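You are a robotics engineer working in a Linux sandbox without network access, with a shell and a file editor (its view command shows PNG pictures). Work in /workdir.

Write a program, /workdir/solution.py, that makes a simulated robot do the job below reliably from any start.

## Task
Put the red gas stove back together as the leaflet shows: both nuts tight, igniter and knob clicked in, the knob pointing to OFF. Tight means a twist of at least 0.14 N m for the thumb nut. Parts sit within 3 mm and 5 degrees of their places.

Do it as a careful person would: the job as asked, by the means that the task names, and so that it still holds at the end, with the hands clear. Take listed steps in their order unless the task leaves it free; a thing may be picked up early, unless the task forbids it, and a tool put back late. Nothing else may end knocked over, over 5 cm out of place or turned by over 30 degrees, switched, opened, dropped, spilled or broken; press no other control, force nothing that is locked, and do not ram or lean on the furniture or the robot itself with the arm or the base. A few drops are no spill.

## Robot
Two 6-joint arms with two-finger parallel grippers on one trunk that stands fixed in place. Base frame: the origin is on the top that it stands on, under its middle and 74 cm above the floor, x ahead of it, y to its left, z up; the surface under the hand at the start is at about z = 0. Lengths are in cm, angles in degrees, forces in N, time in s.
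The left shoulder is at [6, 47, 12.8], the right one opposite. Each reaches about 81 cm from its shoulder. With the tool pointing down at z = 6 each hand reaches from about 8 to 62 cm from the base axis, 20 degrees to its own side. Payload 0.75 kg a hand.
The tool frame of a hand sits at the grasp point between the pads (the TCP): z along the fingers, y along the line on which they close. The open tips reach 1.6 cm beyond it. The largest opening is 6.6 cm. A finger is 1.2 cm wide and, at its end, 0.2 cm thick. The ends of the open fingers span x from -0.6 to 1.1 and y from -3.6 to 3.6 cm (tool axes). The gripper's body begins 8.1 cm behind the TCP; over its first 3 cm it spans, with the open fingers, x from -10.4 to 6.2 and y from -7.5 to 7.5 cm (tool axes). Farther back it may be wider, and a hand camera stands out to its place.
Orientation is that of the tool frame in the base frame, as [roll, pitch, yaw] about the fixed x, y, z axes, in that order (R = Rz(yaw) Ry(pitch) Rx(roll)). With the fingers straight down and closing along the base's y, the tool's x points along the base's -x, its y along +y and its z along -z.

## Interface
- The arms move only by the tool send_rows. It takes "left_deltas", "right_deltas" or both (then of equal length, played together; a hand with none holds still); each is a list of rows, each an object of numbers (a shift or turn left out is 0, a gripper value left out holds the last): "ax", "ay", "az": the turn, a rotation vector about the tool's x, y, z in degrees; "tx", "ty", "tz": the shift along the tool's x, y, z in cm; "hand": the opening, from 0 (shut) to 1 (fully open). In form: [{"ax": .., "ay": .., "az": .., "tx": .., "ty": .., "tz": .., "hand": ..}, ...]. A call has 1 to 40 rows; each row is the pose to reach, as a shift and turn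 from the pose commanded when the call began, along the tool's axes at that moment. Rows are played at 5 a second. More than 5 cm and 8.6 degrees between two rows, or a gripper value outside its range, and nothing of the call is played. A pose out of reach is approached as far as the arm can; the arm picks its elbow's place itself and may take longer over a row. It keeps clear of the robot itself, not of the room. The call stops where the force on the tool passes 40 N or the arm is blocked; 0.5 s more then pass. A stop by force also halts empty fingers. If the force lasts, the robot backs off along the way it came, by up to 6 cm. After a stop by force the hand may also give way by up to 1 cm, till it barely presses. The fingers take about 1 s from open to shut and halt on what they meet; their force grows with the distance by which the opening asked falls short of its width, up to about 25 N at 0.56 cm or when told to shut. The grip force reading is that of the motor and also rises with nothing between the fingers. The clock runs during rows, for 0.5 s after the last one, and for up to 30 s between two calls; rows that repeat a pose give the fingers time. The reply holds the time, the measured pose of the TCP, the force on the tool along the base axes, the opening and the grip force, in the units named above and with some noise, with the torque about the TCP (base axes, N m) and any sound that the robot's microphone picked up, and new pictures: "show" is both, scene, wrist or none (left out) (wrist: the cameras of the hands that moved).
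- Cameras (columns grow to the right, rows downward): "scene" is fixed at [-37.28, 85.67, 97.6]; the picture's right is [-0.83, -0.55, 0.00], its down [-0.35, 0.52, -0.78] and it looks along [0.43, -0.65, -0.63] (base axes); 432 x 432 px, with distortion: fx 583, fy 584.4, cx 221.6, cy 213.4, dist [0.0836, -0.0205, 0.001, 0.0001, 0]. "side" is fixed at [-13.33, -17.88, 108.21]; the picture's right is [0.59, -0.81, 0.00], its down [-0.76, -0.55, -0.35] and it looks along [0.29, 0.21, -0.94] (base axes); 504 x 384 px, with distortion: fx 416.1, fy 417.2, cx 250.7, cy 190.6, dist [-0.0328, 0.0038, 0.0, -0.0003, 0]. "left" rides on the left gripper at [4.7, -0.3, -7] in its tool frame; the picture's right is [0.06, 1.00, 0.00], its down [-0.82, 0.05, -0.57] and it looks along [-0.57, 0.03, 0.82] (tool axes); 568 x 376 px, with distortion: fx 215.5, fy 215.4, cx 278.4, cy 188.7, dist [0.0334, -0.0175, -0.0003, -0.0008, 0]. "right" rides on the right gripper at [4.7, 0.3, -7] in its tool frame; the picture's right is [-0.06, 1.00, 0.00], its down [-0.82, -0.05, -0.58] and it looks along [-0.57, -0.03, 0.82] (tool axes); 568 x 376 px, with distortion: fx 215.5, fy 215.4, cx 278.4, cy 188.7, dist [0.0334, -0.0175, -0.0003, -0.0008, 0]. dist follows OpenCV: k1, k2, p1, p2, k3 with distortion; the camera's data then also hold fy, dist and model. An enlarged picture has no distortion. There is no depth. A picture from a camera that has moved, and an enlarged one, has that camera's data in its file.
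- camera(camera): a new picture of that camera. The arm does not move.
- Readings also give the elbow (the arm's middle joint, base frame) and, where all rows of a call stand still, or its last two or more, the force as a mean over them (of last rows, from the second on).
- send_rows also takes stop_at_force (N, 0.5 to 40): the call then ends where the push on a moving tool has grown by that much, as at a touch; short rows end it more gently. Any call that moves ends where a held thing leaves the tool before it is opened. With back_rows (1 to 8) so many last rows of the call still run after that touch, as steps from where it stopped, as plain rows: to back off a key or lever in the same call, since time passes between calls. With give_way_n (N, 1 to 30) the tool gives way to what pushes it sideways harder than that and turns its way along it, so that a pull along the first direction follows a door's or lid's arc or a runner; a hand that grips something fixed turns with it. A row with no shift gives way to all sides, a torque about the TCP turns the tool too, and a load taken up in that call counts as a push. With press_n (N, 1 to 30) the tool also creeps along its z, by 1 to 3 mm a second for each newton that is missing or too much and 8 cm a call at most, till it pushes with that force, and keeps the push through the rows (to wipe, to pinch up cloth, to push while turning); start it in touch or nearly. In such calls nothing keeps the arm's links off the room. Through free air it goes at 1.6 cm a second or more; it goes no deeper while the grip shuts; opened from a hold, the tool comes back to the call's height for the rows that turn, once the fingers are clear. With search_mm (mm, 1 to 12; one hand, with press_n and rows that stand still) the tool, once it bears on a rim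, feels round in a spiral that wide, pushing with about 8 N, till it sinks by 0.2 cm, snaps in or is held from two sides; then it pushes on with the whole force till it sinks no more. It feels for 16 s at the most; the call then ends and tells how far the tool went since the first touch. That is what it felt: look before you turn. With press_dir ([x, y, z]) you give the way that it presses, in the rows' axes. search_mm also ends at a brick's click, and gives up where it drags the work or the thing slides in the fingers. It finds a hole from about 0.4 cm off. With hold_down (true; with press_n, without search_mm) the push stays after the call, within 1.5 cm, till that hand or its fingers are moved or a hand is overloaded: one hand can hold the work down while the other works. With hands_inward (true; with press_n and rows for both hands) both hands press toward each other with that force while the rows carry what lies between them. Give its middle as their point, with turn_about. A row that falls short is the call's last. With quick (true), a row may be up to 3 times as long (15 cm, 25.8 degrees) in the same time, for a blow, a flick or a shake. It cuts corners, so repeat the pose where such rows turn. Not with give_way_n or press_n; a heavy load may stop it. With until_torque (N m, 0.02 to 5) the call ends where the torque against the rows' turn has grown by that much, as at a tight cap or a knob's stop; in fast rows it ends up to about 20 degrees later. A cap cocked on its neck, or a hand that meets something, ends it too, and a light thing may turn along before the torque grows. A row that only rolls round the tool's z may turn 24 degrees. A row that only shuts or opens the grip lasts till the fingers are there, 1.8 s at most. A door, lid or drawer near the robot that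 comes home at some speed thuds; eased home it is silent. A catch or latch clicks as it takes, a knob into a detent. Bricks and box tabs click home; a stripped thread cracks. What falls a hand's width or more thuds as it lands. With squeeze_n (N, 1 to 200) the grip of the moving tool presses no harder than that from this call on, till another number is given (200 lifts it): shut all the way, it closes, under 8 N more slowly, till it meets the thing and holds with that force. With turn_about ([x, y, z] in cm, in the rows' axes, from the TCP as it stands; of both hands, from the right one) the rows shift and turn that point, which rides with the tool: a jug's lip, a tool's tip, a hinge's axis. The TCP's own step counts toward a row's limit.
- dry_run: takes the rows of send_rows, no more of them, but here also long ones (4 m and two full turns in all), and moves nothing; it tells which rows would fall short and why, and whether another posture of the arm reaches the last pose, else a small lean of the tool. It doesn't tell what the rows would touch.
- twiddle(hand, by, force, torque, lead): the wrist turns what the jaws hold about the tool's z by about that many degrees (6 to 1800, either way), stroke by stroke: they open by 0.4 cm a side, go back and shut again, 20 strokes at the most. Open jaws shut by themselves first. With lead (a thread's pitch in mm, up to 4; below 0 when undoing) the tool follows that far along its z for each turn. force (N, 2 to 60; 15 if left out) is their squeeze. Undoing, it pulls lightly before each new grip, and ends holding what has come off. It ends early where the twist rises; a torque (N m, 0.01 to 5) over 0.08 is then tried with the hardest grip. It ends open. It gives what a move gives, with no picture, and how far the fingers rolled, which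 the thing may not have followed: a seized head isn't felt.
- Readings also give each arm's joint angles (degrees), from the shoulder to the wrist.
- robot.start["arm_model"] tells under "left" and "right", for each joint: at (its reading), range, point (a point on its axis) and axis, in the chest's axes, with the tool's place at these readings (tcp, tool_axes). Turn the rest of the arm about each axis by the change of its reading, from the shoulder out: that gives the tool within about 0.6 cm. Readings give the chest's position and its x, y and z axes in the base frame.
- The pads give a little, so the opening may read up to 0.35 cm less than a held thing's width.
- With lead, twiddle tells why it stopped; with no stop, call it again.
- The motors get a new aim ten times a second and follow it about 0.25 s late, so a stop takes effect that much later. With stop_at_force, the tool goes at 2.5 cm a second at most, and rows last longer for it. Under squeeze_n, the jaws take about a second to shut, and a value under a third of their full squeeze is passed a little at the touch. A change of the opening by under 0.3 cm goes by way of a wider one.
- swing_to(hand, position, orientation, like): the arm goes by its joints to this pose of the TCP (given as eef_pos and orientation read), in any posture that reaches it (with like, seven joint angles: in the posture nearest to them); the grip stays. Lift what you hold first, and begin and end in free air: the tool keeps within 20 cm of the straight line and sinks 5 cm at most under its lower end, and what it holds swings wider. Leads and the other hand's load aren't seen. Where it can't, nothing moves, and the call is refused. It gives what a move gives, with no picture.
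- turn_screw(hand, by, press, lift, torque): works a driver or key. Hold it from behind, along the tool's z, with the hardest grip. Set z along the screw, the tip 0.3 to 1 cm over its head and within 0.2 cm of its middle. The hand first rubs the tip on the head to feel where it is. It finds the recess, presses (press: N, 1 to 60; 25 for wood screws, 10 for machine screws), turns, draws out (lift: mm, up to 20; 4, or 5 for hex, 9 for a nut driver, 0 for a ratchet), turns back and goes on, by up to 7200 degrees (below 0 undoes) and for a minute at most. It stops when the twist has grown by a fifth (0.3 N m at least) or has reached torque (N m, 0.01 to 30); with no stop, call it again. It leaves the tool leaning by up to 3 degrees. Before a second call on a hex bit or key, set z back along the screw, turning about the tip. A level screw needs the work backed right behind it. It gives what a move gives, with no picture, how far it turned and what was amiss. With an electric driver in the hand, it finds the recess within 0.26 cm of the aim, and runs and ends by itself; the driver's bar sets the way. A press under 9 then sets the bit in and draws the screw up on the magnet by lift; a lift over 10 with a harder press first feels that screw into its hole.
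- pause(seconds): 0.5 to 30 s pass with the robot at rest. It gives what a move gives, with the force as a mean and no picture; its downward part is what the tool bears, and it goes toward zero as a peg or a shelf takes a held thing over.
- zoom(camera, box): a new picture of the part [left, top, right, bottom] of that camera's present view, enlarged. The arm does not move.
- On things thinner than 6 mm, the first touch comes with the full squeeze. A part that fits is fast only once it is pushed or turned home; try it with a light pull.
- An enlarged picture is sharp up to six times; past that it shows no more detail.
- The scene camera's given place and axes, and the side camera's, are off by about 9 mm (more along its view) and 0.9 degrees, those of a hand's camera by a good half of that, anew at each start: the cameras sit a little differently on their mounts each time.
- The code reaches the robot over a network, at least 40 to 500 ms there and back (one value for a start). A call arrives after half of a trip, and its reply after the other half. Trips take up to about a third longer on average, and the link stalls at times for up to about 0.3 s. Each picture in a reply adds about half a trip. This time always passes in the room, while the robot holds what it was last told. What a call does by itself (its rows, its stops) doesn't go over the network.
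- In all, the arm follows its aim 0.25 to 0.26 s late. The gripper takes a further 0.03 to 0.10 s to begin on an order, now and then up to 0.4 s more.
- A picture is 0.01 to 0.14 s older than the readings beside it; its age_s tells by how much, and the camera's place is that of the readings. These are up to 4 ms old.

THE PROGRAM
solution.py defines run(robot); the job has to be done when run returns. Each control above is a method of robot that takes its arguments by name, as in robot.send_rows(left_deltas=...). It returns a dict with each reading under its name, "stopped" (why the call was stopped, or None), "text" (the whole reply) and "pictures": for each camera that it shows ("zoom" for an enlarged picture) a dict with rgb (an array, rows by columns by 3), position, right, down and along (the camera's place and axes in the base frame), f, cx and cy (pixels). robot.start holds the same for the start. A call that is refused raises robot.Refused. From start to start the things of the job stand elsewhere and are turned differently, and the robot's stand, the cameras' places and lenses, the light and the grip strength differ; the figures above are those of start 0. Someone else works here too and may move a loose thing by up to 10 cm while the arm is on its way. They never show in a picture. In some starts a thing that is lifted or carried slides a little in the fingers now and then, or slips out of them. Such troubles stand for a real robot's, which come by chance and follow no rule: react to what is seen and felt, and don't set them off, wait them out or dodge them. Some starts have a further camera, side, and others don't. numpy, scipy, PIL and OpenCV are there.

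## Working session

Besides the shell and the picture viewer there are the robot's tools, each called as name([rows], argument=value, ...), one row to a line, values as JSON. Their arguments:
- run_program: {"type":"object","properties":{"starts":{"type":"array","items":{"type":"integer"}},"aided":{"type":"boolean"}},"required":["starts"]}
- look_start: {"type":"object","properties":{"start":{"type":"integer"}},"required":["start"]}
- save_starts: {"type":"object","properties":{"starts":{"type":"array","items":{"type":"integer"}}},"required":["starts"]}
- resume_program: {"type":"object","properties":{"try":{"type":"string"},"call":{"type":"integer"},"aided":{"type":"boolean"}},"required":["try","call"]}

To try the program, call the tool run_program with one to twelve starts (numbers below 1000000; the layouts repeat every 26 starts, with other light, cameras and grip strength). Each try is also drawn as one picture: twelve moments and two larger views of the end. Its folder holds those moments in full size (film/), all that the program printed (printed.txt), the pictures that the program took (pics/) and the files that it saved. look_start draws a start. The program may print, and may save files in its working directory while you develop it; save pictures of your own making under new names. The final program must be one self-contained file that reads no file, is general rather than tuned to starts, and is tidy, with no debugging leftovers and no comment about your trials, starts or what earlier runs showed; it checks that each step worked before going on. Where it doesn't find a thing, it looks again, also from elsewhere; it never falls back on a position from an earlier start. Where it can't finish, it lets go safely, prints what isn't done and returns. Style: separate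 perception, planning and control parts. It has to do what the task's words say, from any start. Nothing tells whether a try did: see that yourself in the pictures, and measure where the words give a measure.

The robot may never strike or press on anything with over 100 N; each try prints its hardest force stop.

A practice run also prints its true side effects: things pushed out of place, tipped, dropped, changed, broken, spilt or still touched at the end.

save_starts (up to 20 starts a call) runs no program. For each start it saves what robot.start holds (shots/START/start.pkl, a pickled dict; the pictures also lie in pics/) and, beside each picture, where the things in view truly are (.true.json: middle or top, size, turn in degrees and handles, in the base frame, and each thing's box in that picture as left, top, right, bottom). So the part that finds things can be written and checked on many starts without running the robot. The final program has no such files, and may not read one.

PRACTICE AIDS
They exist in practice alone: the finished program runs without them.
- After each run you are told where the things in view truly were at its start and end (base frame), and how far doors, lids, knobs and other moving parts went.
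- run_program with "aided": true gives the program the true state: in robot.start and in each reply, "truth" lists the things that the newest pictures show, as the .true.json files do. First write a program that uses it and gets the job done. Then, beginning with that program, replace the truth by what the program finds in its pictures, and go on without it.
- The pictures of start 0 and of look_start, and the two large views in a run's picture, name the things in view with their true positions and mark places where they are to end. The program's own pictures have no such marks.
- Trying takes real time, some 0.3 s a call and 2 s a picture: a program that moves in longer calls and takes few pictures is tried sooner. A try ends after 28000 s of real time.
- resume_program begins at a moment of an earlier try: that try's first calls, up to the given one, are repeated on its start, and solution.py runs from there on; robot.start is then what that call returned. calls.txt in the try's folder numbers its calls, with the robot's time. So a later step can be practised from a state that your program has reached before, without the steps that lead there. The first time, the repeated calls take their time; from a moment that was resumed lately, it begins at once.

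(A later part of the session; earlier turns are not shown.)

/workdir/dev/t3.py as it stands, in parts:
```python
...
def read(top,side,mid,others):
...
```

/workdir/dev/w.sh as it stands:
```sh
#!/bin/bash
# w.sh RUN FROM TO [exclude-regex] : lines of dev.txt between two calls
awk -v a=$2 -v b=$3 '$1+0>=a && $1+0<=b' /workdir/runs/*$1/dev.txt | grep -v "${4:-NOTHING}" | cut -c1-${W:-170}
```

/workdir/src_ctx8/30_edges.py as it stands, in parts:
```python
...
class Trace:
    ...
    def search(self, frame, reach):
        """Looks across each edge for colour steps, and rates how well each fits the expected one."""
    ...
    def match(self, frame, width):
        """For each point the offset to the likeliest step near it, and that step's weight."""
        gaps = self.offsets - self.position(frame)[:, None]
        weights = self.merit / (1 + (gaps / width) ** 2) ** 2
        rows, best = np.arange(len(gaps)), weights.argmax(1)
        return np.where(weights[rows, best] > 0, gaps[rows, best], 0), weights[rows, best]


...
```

```bash
cd /workdir && W=130 dev/w.sh 022_start191 297 380 "  fit.*plate \|held" | head -70; W=130 dev/w.sh 022_start185 284 302
```

```text
 297   948   lift plate width 0.29
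 297   948 put plate left to stove
 298   954   fit 84 stove  0.68/250 [-0.08 -0.03 0.05|-0.0 0.1 0.8] z 0.12
 299   962   fit 86 stove  0.79/320 [0.09 0.05 -0.07|0.3 -0.3 -0.1] z 0.06
 299   962   settle [-0.04 -0.03 -0.15]
 302   968   land [0.06 -0.00 0.17]
 304   972   sink [0.08 -0.19 0.36][0.3, -0.4, 3.4]
 305   975   press 5 z 6.33 
 307   978   fit 88 stove  0.72/313 [0.01 0.01 0.02|0.3 -0.3 -0.1] z 0.08
 309   986   settle [0.06 -0.00 0.08]
 312   992   land [0.03 -0.02 0.21]
 314   996   sink [0.07 -0.08 0.35][0.9, -1.0, 2.9]
 315   998   press 5 z 6.33 
 317  1001   fit 90 stove  0.75/294 [0.00 -0.01 -0.01|0.2 -0.3 -0.1] z 0.07
 319  1006   settle [0.08 0.02 0.04]
 323  1014   land [0.06 -0.04 0.46]
 325  1018   sink [0.09 -0.25 0.60][2.7, -6.9, 1.3]
 326  1020   press 5 z 6.57 
 328  1023   fit 92 stove  0.73/297 [-0.02 0.02 -0.01|0.3 -0.3 0.0] z 0.06
 328  1023   settle [-0.08 -0.01 -0.01]
 332  1036   land [0.06 -0.05 0.08]
 334  1040   sink [0.08 -0.10 0.35][3.3, -6.4, 7.1]
 335  1042   press 5 z 6.33 
 337  1046   fit 94 stove  0.76/302 [0.06 -0.02 0.02|0.5 -0.7 0.2] z 0.08
 337  1046   settle [-0.05 0.08 -0.14]
 340  1052   land [-0.01 -0.06 0.18]
 342  1056   sink [0.04 -0.20 0.46][0.2, -2.7, 2.7]
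 343  1058   press 5 z 6.44 
 345  1062   fit 96 stove  0.72/309 [0.06 -0.02 -0.16|-0.1 -0.5 0.1] z -0.08
 345  1062   settle [0.06 -0.09 0.26]
 346  1069   land [0.04 -0.03 0.17]
 348  1073   sink [0.09 -0.14 0.45][0.4, 1.3, 5.0]
 349  1075   press 5 z 6.31 
 351  1078   fit 98 stove  0.71/302 [-0.08 0.01 0.12|0.2 -0.3 -0.4] z 0.04
 351  1078   settle [0.07 -0.05 -0.12]
 353  1088   land [0.02 -0.02 0.34]
 355  1092   sink [0.02 -0.04 0.59][-1.1, 4.5, 0.8]
 356  1094   press 5 z 6.53 
 358  1097   fit 100 stove  0.74/281 [-0.03 -0.00 0.05|0.3 -0.3 0.2] z 0.08
 358  1097   settle [0.17 0.09 -0.05]
 360  1106   land [0.04 -0.08 0.36]
 362  1110   sink [0.00 -0.12 0.52][0.5, -1.1, 2.4]
 363  1112   press 5 z 6.55 
 364  1114 TROUBLE Trouble the drip plate does not go into its place 
 364  1114 empty_hand plate TRUE [ 0.3 -0.1  7.9] foot 6.6 yaw 1 tilt 2 (mine [0.3 0.  7.9] y180 t1)
 365  1116 put plate left to table [41. 44.] t0
 367  1125   settle [0.01 -0.04 -0.07]
 370  1131   land [0.05 -0.01 0.01]
 370  1131   sink [0.05 -0.01 0.01][-0.2, -0.4, -3.5]
 370  1131   put [] lean 9
 372  1136   release plate True [0.16 0.11 -0.04|0.0 0.0 0.0] TRUE [27.6 29.8  1. ] foot 0.0 yaw 44 tilt 0 (mine [28.  29.4  0.5] 
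 372  1136   empty_hand True
 372  1136 reach_for plate left lean 0 cost 0.6 to stove
 375  1143   settle [0.01 -0.03 0.02]
 376  1143   reach_for True
 378  1148   lift plate width 0.3
 378  1148 put plate left to stove
 379  1155   fit 107 stove  0.70/264 [-0.10 -0.00 0.04|0.1 0.1 -0.1] z 0.13
 380  1162   fit 109 stove  0.67/301 [0.12 -0.04 -0.09|0.1 -0.1 0.0] z 0.04
 380  1162   settle [-0.16 -0.04 -0.05]
 284   862   fit 79 stove  0.69/460 [-0.01 -0.02 0.05|-0.1 0.1 0.0] z 0.02
 284   862   fit 80 plate  0.69/221 [0.00 -0.00 0.00|-0.0 0.0 -0.1] z 6.70
 284   862   held plate True [-0.01 0.00 0.00|0.0 -0.0 0.1]
 289   875   settle [-0.23 -0.06 -0.35]
 295   886   land [-0.27 0.07 -0.07]
 297   890   sink [-0.26 0.07 0.19][5.6, -6.9, 5.3]
 298   892   press 5 z 6.10 
 298   892   put [] lean 2
 300   898   fit 81 stove  0.73/451 [-0.04 0.01 0.02|-0.2 -0.0 -0.1] z 0.03
 301   907   fit 82 stove  0.63/333 [0.02 -0.02 -0.12|0.2 -0.0 0.2] z -0.09
 302   907   fit 84 plate x2 0.90/936 [-0.29 0.11 0.39|0.1 2.0 -0.5] z 6.34
 302   907   misfit plate 0.46 2.1
 302   907   fit 86 plate x2 0.90/936 [-0.29 0.11 0.39|0.1 2.0 -0.5] z 6.34
 302   907   release plate False [0.05 0.31 0.39|2.0 0.3 0.7] TRUE [0.  0.2 7.3] foot 6.0 yaw 91 tilt 2 (mine [0.1 0.3 7.3] y1 t2)
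 302   907 reach_for plate right lean 2 cost 0.4 to stove
```

```bash
cd /workdir && grep -n "TROUBLE\|reach_for prong\|put prong" runs/022_start178/dev.txt | cut -c1-130; a=$(grep "TROUBLE.*prong" runs/022_start178/dev.txt | awk '{print $1}'); W=130 dev/w.sh 022_start178 $((a-80)) $((a-45)); echo ...;  W=150 dev/w.sh 022_start178 $((a-45)) $((a+45)) "  fit\|settle" | head -70
```

```text
320: 374  1120 reach_for prong right lean 8 cost 1.7 to plate
327: 384  1151 put prong right to plate
345: 399  1197 reach_for prong left lean 0 cost 0.5 to plate
352: 405  1227 put prong left to plate
371: 421  1273 reach_for prong right lean 8 cost 1.3 to plate
380: 429  1292 put prong right to plate
398: 443  1331 reach_for prong right lean 0 cost 0.6 to plate
405: 450  1349 put prong right to plate
423: 463  1386 reach_for prong right lean 0 cost 0.4 to plate
430: 473  1413 put prong right to plate
499: 549  1549 TROUBLE Trouble the pan prong does not go into its place 
501: 550  1552 put prong right to rack
529: 576  1603 reach_for prong right lean 2 cost 0.5 to plate
536: 581  1617 put prong right to plate
 470  1408   settle [0.09 0.01 0.06]
 471  1408   fit 183 prong  0.56/165 [-0.01 0.00 -0.02|-0.1 0.0 0.3] z 1.15
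 471  1408   reach_for True
 473  1413   lift prong width 0.19
 473  1413 put prong right to plate
 474  1419   fit 184 stove  0.76/405 [-0.10 -0.04 0.02|-0.2 0.4 -0.1] z 0.16
 474  1419   fit 185 plate  0.84/146 [0.08 -0.03 0.01|0.0 -0.0 0.5] z 6.06
 475  1419   fit 186 prong  0.68/82 [0.08 0.05 0.04|1.0 -1.0 -1.6] z 9.87
 475  1419   held prong True [-0.02 -0.03 -0.05|0.1 -1.4 1.6]
 476  1423   fit 187 stove  0.80/420 [-0.00 0.00 -0.05|0.3 0.7 -0.1] z 0.11
 476  1423   fit 188 plate  0.83/193 [0.02 0.00 -0.00|0.0 -0.0 -0.0] z 6.06
 477  1423   fit 189 prong  0.83/101 [-0.00 -0.19 -0.04|-3.1 0.2 0.6] z 8.29
 477  1423   held prong True [0.02 -0.02 0.06|1.7 2.6 -0.5]
 478  1426   settle [0.01 0.08 0.06]
 479  1429   land [-0.10 -0.15 0.06]
 481  1432   sink [0.17 0.26 0.94][0.4, -0.3, 5.0]
 482  1434   press 5 z 7.18 
 484  1437   fit 190 stove  0.89/403 [0.02 -0.04 0.09|-0.6 0.4 -0.1] z 0.20
 484  1437   fit 191 plate  0.93/196 [-0.00 0.00 0.00|0.0 -0.0 -0.1] z 6.06
 485  1437   fit 192 prong  0.70/183 [0.15 -0.14 -0.02|-2.3 -1.7 0.5] z 7.74
 485  1437   held prong True [-0.02 -0.06 0.03|2.7 0.9 -0.5]
 486  1440   settle [-0.02 -0.04 0.04]
 488  1444   land [-0.01 -0.03 -0.15]
 490  1448   sink [0.29 0.35 0.74][4.6, 5.3, 10.3]
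 491  1450   press 5 z 7.38 
 493  1452   fit 193 stove  0.85/359 [0.07 0.00 0.01|-0.5 0.2 0.1] z 0.21
 493  1452   fit 194 plate  0.85/158 [0.01 -0.01 0.00|0.0 -0.0 -0.0] z 6.07
 494  1452   fit 195 prong  0.58/106 [-0.01 0.01 -0.01|-0.5 0.6 -0.0] z 7.96
 494  1452   held prong True [-0.05 0.00 0.02|-0.2 0.8 0.1]
 495  1455   settle [0.11 -0.01 -0.00]
 499  1462   land [-0.00 -0.12 -0.16]
 501  1466   sink [0.19 0.22 0.74][-1.9, -3.0, 5.4]
 502  1468   press 5 z 7.35 
 504  1471   fit 196 stove  0.88/408 [-0.10 0.03 0.03|-0.3 0.8 -0.0] z 0.24
 504  1471   fit 197 plate  0.89/209 [0.02 0.02 0.00|-0.0 -0.0 -0.1] z 6.07
...
 505  1471   held prong True [0.08 -0.00 0.04|-0.4 0.1 -0.2]
 508  1478   land [-0.03 0.02 -0.03]
 511  1483   sink [0.25 0.59 0.59][4.2, 4.4, 8.8]
 512  1485   press 5 z 7.28 
 515  1488   held prong True [-0.04 0.01 0.02|-0.7 0.7 0.1]
 518  1495   land [-0.05 0.03 -0.00]
 521  1500   sink [0.41 0.63 0.60][4.0, 4.6, 8.0]
 522  1502   press 5 z 7.25 
 525  1506   held prong True [0.03 -0.01 0.00|0.3 3.8 0.5]
 530  1516   land [-0.11 -0.09 -0.22]
 532  1519   sink [0.08 0.34 0.64][4.3, 4.8, 10.9]
 533  1521   press 5 z 7.22 
 536  1524   held prong True [-0.07 0.01 -0.01|-0.8 0.6 -0.1]
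 538  1530   land [-0.06 0.06 -0.07]
 540  1533   sink [0.14 0.50 0.61][3.7, 4.6, 9.2]
 541  1535   press 5 z 7.21 
 544  1538   held prong True [-0.01 0.01 0.00|-0.6 0.8 0.1]
 545  1542   land [-0.11 -0.02 -0.24]
 547  1546   sink [0.14 0.49 0.62][-0.5, -2.1, 4.0]
 548  1548   press 5 z 7.21 
 549  1549 TROUBLE Trouble the pan prong does not go into its place 
 549  1549 empty_hand prong TRUE [ 5.4 -5.7  9.6] foot 7.4 yaw -44 tilt 3 (mine [ 5.4 -5.7  9.3] y135 t2)
 550  1552 put prong right to rack
 552  1557   held prong True [-0.06 0.05 0.05|-2.3 -1.1 -0.2]
 554  1560   held prong True [-0.01 0.00 -0.03|0.4 -2.3 -0.2]
 558  1567   land [0.03 0.10 0.13]
 560  1571   sink [0.63 0.35 0.85][-1.9, 0.2, 6.1]
 561  1573   press 5 z 2.05 
 564  1576   held prong True [0.01 0.00 0.04|-0.6 2.0 0.2]
 567  1582   land [-0.10 0.04 -0.06]
 568  1584   sink [-0.22 0.06 0.02][-0.6, -1.5, -1.6]
 568  1584   put [] lean 6
 573  1593   misfit prong 0.14 5.5
 573  1593   release prong False [-0.11 0.02 0.11|0.4 5.4 -1.1] TRUE [31.8  4.1  3.2] foot 0.7 yaw -87 tilt 6 (mine [31.6  4.3  2.8] y93 t5)
 573  1593   empty_hand False
 574  1593 look_round prong
 576  1603 reach_for prong right lean 2 cost 0.5 to plate
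 579  1612   reach_for True
 581  1617   lift prong width 0.17
 581  1617 put prong right to plate
 583  1623   held prong True [-0.06 -0.01 0.04|0.0 -1.2 0.4]
 585  1626   held prong True [-0.00 -0.04 -0.01|0.2 -0.8 1.0]
 586  1630   land [-0.01 0.02 -0.21]
 588  1633   sink [0.08 0.11 -0.13][-2.0, -1.8, -2.4]
 588  1633   put [] lean 6
 593  1651   misfit prong 0.15 0.9
 593  1651   release prong True [0.00 0.00 0.00|-0.0 0.0 -0.7] TRUE [ 5.5 -5.5  8.5] foot 6.3 yaw -44 tilt 0 (mine [ 5.6 -5.6  8.5] y134 t0)
 593  1651 reach_for knob right lean 0 cost 0.4 to stove
```

```bash
cd /workdir && grep -n "PECKS\|^MOST\|^STROKE\|^TIGHT\|^PITCH" src/60_plans.py | head; cat > dev/s2.py <<'EOF'
import glob,re,collections,sys
import numpy as np
C=collections.defaultdict(list)
for f in sorted(glob.glob('/workdir/runs/'+sys.argv[1]+'_start*/dev.txt')):
    L=open(f).read().splitlines();cur=None
    for l in L:
        m=re.match(r'\s*\d+\s+\d+ put (\w+) (\w+) to (\w+)',l)
        if m: cur=dict(k=m.group(1),side=m.group(2),to=m.group(3),held=[],lands=0,run=f.split('start')[1].split('/')[0],call=l.split()[0],ok=False);C[cur['k']+'>'+cur['to']].append(cur);continue
        if cur is None: continue
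        m=re.search(r'held \w+ \w+ \[([^|]*)\|([^\]]*)\]',l)
        if m: cur['held'].append([float(x) for x in (m.group(1)+' '+m.group(2)).split()])
        if '  land' in l: cur['lands']+=1
        if '  put ' in l: cur['ok']=True;cur=None
        elif 'TROUBLE' in l: cur=None
for k,v in C.items():
    print(k,len(v),'pecks',' '.join(str(c['lands'])+'!'*(not c['ok']) for c in v))
    if k=='prong>plate' and len(sys.argv)>2:
        for c in v:
            h=np.array(c['held']);print('   ',c['run'],c['call'],c['side'],c['lands'],h[:1].sum(0).round(2),h[:2].sum(0).round(2))
EOF
python3 dev/s2.py "02[02]" 1
```

```text
14:MOST_ATTEMPTS, MOST_MOVES, MOST_HUNTS, MOST_STROKES = 6, 10, 8, 48
15:PITCH = 0.1                   # of the studs
16:TIGHT = 0.16                  # N m
17:STROKE = 70                   # how far the hand turns a nut before it takes a new grip
18:STROKE_HEADINGS = (125, -55)  # of the hand in the stove's frame, so that a stroke passes the burner
21:PECKS = [(0, 0), (0, 0), (1, 0), (-1, 0), (0, 1), (0, -1), (2, 0), (-2, 0)]
igniter>stove 12 pecks 1 1 1 1 1 1 1 1 1 1 1 1
body>stove 12 pecks 1 1 1 1 1 1 1 1 1 1 1 1
nut>stove 23 pecks 1 1 1 1 1 1 1 1 1 1 1 1 1 0! 1 1 1 1 1 1 1 1 1
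plate>stove 12 pecks 1 1 2 1 1 1 1 1 1 4 8! 2
ring>body 9 pecks 1 1 4 1 1 1 1 1 1
cap>ring 16 pecks 1 1 1 1 1 1 1 1 1 1 1 1 1 1 1 1
prong>plate 45 pecks 1 1 2 4 6 1 1 1 2 2 1 1 1 1 1 1 2 6 1 1 1 1 8! 1 1 1 1 1 1 3 1 1 1 1 1 1 3 1 6 1 1 1 1 1 1
    168 362 right 1 [ 0.01 -0.06  0.    3.   -0.1   1.1 ] [ 0.01 -0.07  0.    3.3   0.    1.4 ]
    168 388 right 1 [ 0.   -0.02  0.12  0.5   1.    0.4 ] [-0.02 -0.02  0.18  0.3   0.5   0.3 ]
    168 416 right 2 [ 0.03  0.05 -0.02  0.7  -1.1  -0.4 ] [-0.51 -0.09  0.32  4.1  10.3   0.6 ]
    168 453 right 4 [ 0.46  0.04 -0.02  0.7   9.4   3.5 ] [ 0.45  0.08 -0.02  0.9  10.3   5.  ]
    178 334 right 6 [ 0.08  0.02  0.05 -0.4  -0.8   0.7 ] [ 0.13 -0.05  0.13  2.2   8.    1.8 ]
    178 409 left 1 [-0.05 -0.03 -0.01 -2.1  -1.2  -0.8 ] [ 0.71 -0.1   0.86 -0.3  33.6  -2.9 ]
    178 437 right 1 [ 0.   -0.12  0.24  4.4  -3.7   1.2 ] [ 0.   -0.12  0.25  4.3  -3.3   1.2 ]
    178 472 left 1 [ 0.02  0.02 -0.11 -0.2   0.3   0.2 ] [ 0.04  0.02 -0.12 -0.1   1.    0.1 ]
    178 492 right 2 [-0.14 -0.1  -0.26  4.5   8.6   0.5 ] [-0.13 -0.1  -0.26  4.4   8.4   0.4 ]
    178 525 right 2 [ 0.01 -0.03  0.02  2.   -0.2   0.6 ] [ 0.02 -0.04  0.09  2.2   1.1   0.8 ]
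    167 430 right 1 [ 0.11  0.02  0.01 -0.9  -3.6   0.7 ] [ 0.18 -0.03  0.07 -0.6  -1.    2.  ]
    167 454 right 1 [-0.03  0.01  0.01  0.6  -0.4   0.1 ] [ 0.02  0.04  0.05 -1.    0.7   0.3 ]
    167 474 right 1 [-0.03  0.   -0.03  0.1  -0.4   0.5 ] [ 0.06 -0.03 -0.03  0.1   1.9   1.9 ]
    167 492 right 1 [-0.01  0.   -0.02  0.2  -0.6   0.4 ] [ 0.03  0.01  0.01 -0.4   1.2   0.6 ]
    168 391 right 1 [-0.09 -0.03 -0.02  0.9   1.5   1.1 ] [-0.15 -0.02 -0.03  0.5   3.2   1.1 ]
    168 416 right 1 [-0.02 -0.07  0.04  3.1  -1.1   0.9 ] [-0.02 -0.07  0.08  3.1  -0.6   0.8 ]
    168 441 right 2 [0.04 0.03 0.07 0.6  2.6  0.4 ] [ 0.07  0.01  0.07 -0.5   2.9   1.8 ]
    168 476 right 6 [-0.01 -0.04  0.    1.3  -0.3   0.6 ] [-0.01 -0.1   0.04  3.8   0.4   0.3 ]
    178 384 right 1 [ 0.14  0.01  0.08 -0.1  -0.4   1.7 ] [ 0.14 -0.02  0.11 -0.4  -0.4   2.5 ]
    178 405 left 1 [-0.03  0.03 -0.03 -0.1  -1.    0.1 ] [-0.03  0.07 -0.05  0.   -1.2  -1.  ]
    178 429 right 1 [ 0.15 -0.02 -0.02 -0.1  -1.7   1.7 ] [ 0.16  0.01  0.03  0.3  -0.2   0.7 ]
    178 450 right 1 [ 0.    0.01 -0.03  0.1  -0.9   0.4 ] [ 0.01  0.03 -0.02 -0.9  -0.8   0.6 ]
    178 473 right 8 [-0.02 -0.03 -0.05  0.1  -1.4   1.6 ] [ 0.   -0.05  0.01  1.8   1.2   1.1 ]
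    178 581 right 1 [-0.06 -0.01  0.04  0.   -1.2   0.4 ] [-0.06 -0.05  0.03  0.2  -2.    1.4 ]
    181 500 right 1 [-0.03  0.    0.04  0.1  -0.4   0.3 ] [-0.02  0.    0.08  0.    0.1   0.3 ]
    181 524 left 1 [-0.09  0.02 -0.06  0.   -2.3   0.  ] [-0.09  0.02 -0.04  0.1  -1.8  -0.1 ]
    181 548 right 1 [-0.03  0.01  0.05  0.3  -0.5   0.  ] [ 0.03  0.    0.11  0.5  -0.1   0.  ]
    181 568 left 1 [-0.03  0.02 -0.08  0.1  -1.8  -0.1 ] [-0.03  0.02 -0.09 -0.1  -1.7  -0.2 ]
    181 594 right 1 [-0.04  0.01  0.03  0.3  -0.6   0.1 ] [-0.03  0.03  0.03 -0.3  -0.5   0.2 ]
    181 628 left 3 [ 0.04  0.02  0.24  0.   -1.6   0.  ] [ 0.07  0.01  0.28  0.   -2.3   0.1 ]
    181 671 right 1 [-0.03  0.01  0.05  0.   -0.5   0.  ] [-0.03  0.    0.09  0.1  -0.3   0.  ]
    185 375 right 1 [-0.03  0.    0.01  0.    0.2   0.  ] [-0.03  0.    0.03  0.    0.3   0.  ]
    185 400 right 1 [-0.01 -0.01  0.01 -0.1  -0.3  -0.2 ] [-0.01 -0.01  0.   -0.1   0.   -0.2 ]
    185 418 right 1 [ 0.01  0.    0.02  0.   -0.4   0.2 ] [ 0.01  0.    0.03  0.1  -0.7   0.2 ]
    185 439 right 1 [-0.01  0.    0.02  0.3  -0.3   0.2 ] [-0.01  0.    0.04  0.2  -0.2   0.2 ]
    188 442 right 1 [-0.06  0.01  0.    0.1  -0.8   0.1 ] [-0.04  0.02  0.03 -0.5   1.    0.4 ]
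    188 466 right 3 [-0.04 -0.02  0.02  0.   -2.   -0.2 ] [-0.05 -0.03  0.06  0.   -3.5  -0.3 ]
    188 508 right 1 [ 0.01  0.    0.01  0.2  -0.7   0.6 ] [ 0.    0.    0.04  0.1  -0.6   0.6 ]
    188 531 right 6 [ 0.03  0.02 -0.05  0.   -2.1   0.6 ] [ 0.06 -0.03  0.    1.9  -1.6   0.3 ]
    188 598 right 1 [-0.01  0.01  0.01  0.   -0.7   0.5 ] [-0.01  0.03  0.02 -1.5  -0.6   1.  ]
    191 472 right 1 [-0.03  0.    0.01 -0.1  -0.9   0.1 ] [-0.02  0.    0.05  0.   -0.8   0.1 ]
    191 497 left 1 [-0.01  0.02  0.02  0.1   0.    0.1 ] [-0.02  0.02  0.03  0.2   0.    0.1 ]
    191 519 right 1 [ 0.   -0.03  0.03 -0.4  -0.4  -0.1 ] [-0.01 -0.03  0.04 -0.4   0.    0.  ]
    191 547 right 1 [-0.01  0.02 -0.01 -1.3  -1.1   0.4 ] [ 0.02  0.02  0.01 -1.6  -1.   -0.1 ]
    191 574 right 1 [-0.04 -0.01  0.    0.1  -1.1  -0.2 ] [ 0.05 -0.01  0.08  0.2  -1.4  -0.2 ]
knob>stove 13 pecks 1 8! 8! 8! 8! 8! 8! 1 1 1 4 1 1
nut>table 6 pecks 1 0! 1 1 1 1
knob>table 9 pecks 1 1 1 1 1 1 1 1 1
prong>rack 1 pecks 2
plate>table 1 pecks 1
```

```bash
cd /workdir && cat > dev/s3.py <<'EOF'
import glob,re,collections,sys
C=collections.defaultdict(list)
for f in sorted(glob.glob('/workdir/runs/'+sys.argv[1]+'_start*/dev.txt')):
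    L=open(f).read().splitlines();k=None
    for l in L:
        m=re.match(r'\s*\d+\s+\d+ put (\w+) (\w+) to (\w+)',l)
        if m: k=m.group(1)+'>'+m.group(3);S=[];continue
        if k is None: continue
        m=re.search(r'sink \[(\S+) (\S+) (\S+)\]',l)
        if m: S.append('%.2f/%.1f'%(float(m.group(3)),(float(m.group(1))**2+float(m.group(2))**2)**.5))
        if '  press' in l and S: S[-1]+='p'
        if '  put ' in l: C[k].append(('('+' '.join(s.split('/')[0] for s in S[:-1])+')' if S[:-1] else '')+S[-1]);k=None
        elif 'TROUBLE' in l: k=None
for k,v in C.items(): print(k,' '.join(v))
EOF
python3 dev/s3.py "02[02]"; sed -n 1,60p src/60_plans.py
```

```text
igniter>stove 0.05/0.1 0.04/0.1 -0.02/0.1 0.00/0.0 0.07/0.0 0.00/0.0 0.02/0.0 0.01/0.0 0.06/0.1 0.06/0.1 0.01/0.0 -0.01/0.1
body>stove 0.01/0.0 0.03/0.1 0.11/0.1 -0.02/0.0 0.03/0.1 0.04/0.1 0.04/0.2 0.02/0.1 0.06/0.1 0.04/0.2 0.04/0.1 0.03/0.0
nut>stove 0.04/0.0 -0.10/0.1 -0.05/0.1 0.03/0.0 -0.00/0.1 -0.95/0.2 0.02/0.0 0.07/0.0 -0.03/0.1 0.13/0.1 -0.04/0.1 -0.14/0.1 0.00/0.0 0.03/0.1 0.01/0.1 -0.03/0.1 0.02/0.1 0.01/0.0 0.01/0.0 -0.04/0.1 0.05/0.1 -0.03/0.0
plate>stove 0.02/0.0 0.17/0.1p (0.35)-0.10/0.2 -0.10/0.0 0.03/0.1 0.08/0.1 0.07/0.1 0.19/0.3p 0.14/0.1 (0.48 0.64 0.99)-0.06/0.2 (0.31)0.11/0.0
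ring>body -0.02/0.1 0.32/0.1p (0.55 0.65 0.60)-0.04/0.1 0.04/0.1 0.00/0.0 0.49/0.1p 0.01/0.1 0.04/0.1 0.00/0.0
cap>ring 0.07/0.2 0.04/0.0 0.05/0.2 0.03/0.1 0.33/0.2p 0.05/0.1 0.09/0.1 0.00/0.1 0.26/0.1p 0.13/0.1 0.13/0.0 0.12/0.1 0.10/0.2 0.04/0.1 0.18/0.1p 0.03/0.0
prong>plate 0.09/0.4 0.07/0.1 (1.56)0.45/0.4p (0.65 0.73 0.71)0.63/0.1p (0.87 1.07 1.08 1.14 0.93)0.62/0.1p -0.16/0.2 -0.01/0.4 -0.08/0.1 (1.49)0.48/0.4p (0.90)-0.21/0.2 0.03/0.1 -0.01/0.0 -0.15/0.1 0.23/0.0p 0.29/0.1p 0.09/0.4 (0.57)0.43/0.1p (1.00 0.94 0.92 0.89 0.84)0.02/0.1 0.10/0.1 0.34/0.1p -0.02/0.2 0.02/0.2 -0.13/0.1 -0.38/0.0 0.33/0.2p -0.02/0.2 0.01/0.2 -0.05/0.1 (1.53 1.56)0.44/0.2p -0.17/0.2 0.08/0.1 0.29/0.2p -0.08/0.1 -0.02/0.1 0.19/0.1p (0.71 0.60)0.55/0.4p 0.28/0.1p (1.71 1.58 1.49 1.34 1.29)0.07/0.1 0.01/0.1 0.04/0.0 -0.17/0.1 0.36/0.1p 0.35/0.1p -0.03/0.1
knob>stove 0.03/0.1 -0.04/0.1 0.03/0.0 0.08/0.1 (1.11 1.05 1.09)0.03/0.0p 0.08/0.1p 0.02/0.0
nut>table -0.02/0.1 -0.03/0.0 0.02/0.1 0.02/0.1 -0.08/0.1
knob>table -0.03/0.1 -0.01/0.1 -0.01/0.1 -0.02/0.1 -0.04/0.1 -0.05/0.1 0.01/0.1 0.10/0.1 0.24/0.1p
prong>rack (0.85)0.02/0.2
plate>table 0.01/0.1


# ======================================================================================
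# Planning: grasps and ways
# ======================================================================================

# Poses for looking at a place: (distance short of it, height, lean, roll).
CALIBRATION_POSES = [(6, 20, 0, 0), (6, 19, 0, 75), (6, 19, 0, -75), (13, 15, 25, 0),
                     (10, 24, 8, 0), (8, 21, 10, 45), (8, 21, 10, -45)]
# Rings of pictures round an arm's stand: (bearings, radius, height, lean).
PANS = [((-85, -45, -5, 35), 15, 33, 4), ((50, 20, -10, -40, -70, -100), 32, 24, 0)]
SEARCH_POSES = [((6, 20, 0, 0), (0, 22, 0, 90)), ((14, 26, 5, 0), (0, 22, 0, -90))]
NUT_STANCES = [(-3.6, 6, 0), (3, 4, 12)]  # straight down on it, and from the side
MOST_ATTEMPTS, MOST_MOVES, MOST_HUNTS, MOST_STROKES = 6, 10, 8, 48
PITCH = 0.1                   # of the studs
TIGHT = 0.16                  # N m
STROKE = 70                   # how far the hand turns a nut before it takes a new grip
STROKE_HEADINGS = (125, -55)  # of the hand in the stove's frame, so that a stroke passes the burner
NO_WAY = 50.0                 # costs from here on stand for what cannot be done
DETOUR = 6.0                  # the cost of a stop on the way
PECKS = [(0, 0), (0, 0), (1, 0), (-1, 0), (0, 1), (0, -1), (2, 0), (-2, 0)]


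def outpost(arm, bearing, radius, height, lean=0.0, roll=0.0):
    """A pose of the hand at this bearing and distance from the arm's stand."""
    place = arm.chain.shoulder * (1, 1, 0) + radius * rotation(bearing * UP)[:, 0] + height * UP
    return hand_pose(place, bearing + roll, lean)


def short_of(arm, place, back, height, lean=0.0, roll=0.0):
    """A pose of the hand so far short of a place, as seen from the arm's stand, and at that height."""
    offset = place - arm.chain.shoulder
    return outpost(arm, heading(offset), max(np.hypot(*offset[:2]) - back, 15), height, lean, roll)


def drawn_in(arm, tool, least_bend=18):
    """The pose itself, or the nearest one toward the shoulder that the arm reaches."""
    inward = pose(0.25 * unit((arm.chain.shoulder - tool[:3, 3]) * (1, 1, 0)))
    for _ in range(200):
        if arm.chain.solve(tool)[2] > least_bend:
            break
        tool = inward @ tool
    return tool


def clearance(tool, opening, obstacles):
    """The room round the hand in cm; its body counts with 1 cm less than its fingers, and 2 cm is plenty."""
    return min(least_gap(apply(tool, finger_points(opening)), obstacles, 2.0),
               least_gap(apply(tool, HAND_POINTS), obstacles, 3.0) - 1.0)


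def backed_off(arm, tool, obstacles):
    """The pose itself, or the nearest one up and toward the arm's stand that is in reach and has plenty of room."""
    tool = drawn_in(arm, tool)
    for _ in range(25):
        if clearance(tool, FULL_OPENING, obstacles) >= 2:
            break
        inward = (arm.chain.shoulder - tool[:3, 3]) * (1, 1, 0)
        tool = pose(unit(inward) * (np.linalg.norm(inward) > 28) + 0.4 * UP) @ tool
    return tool
```

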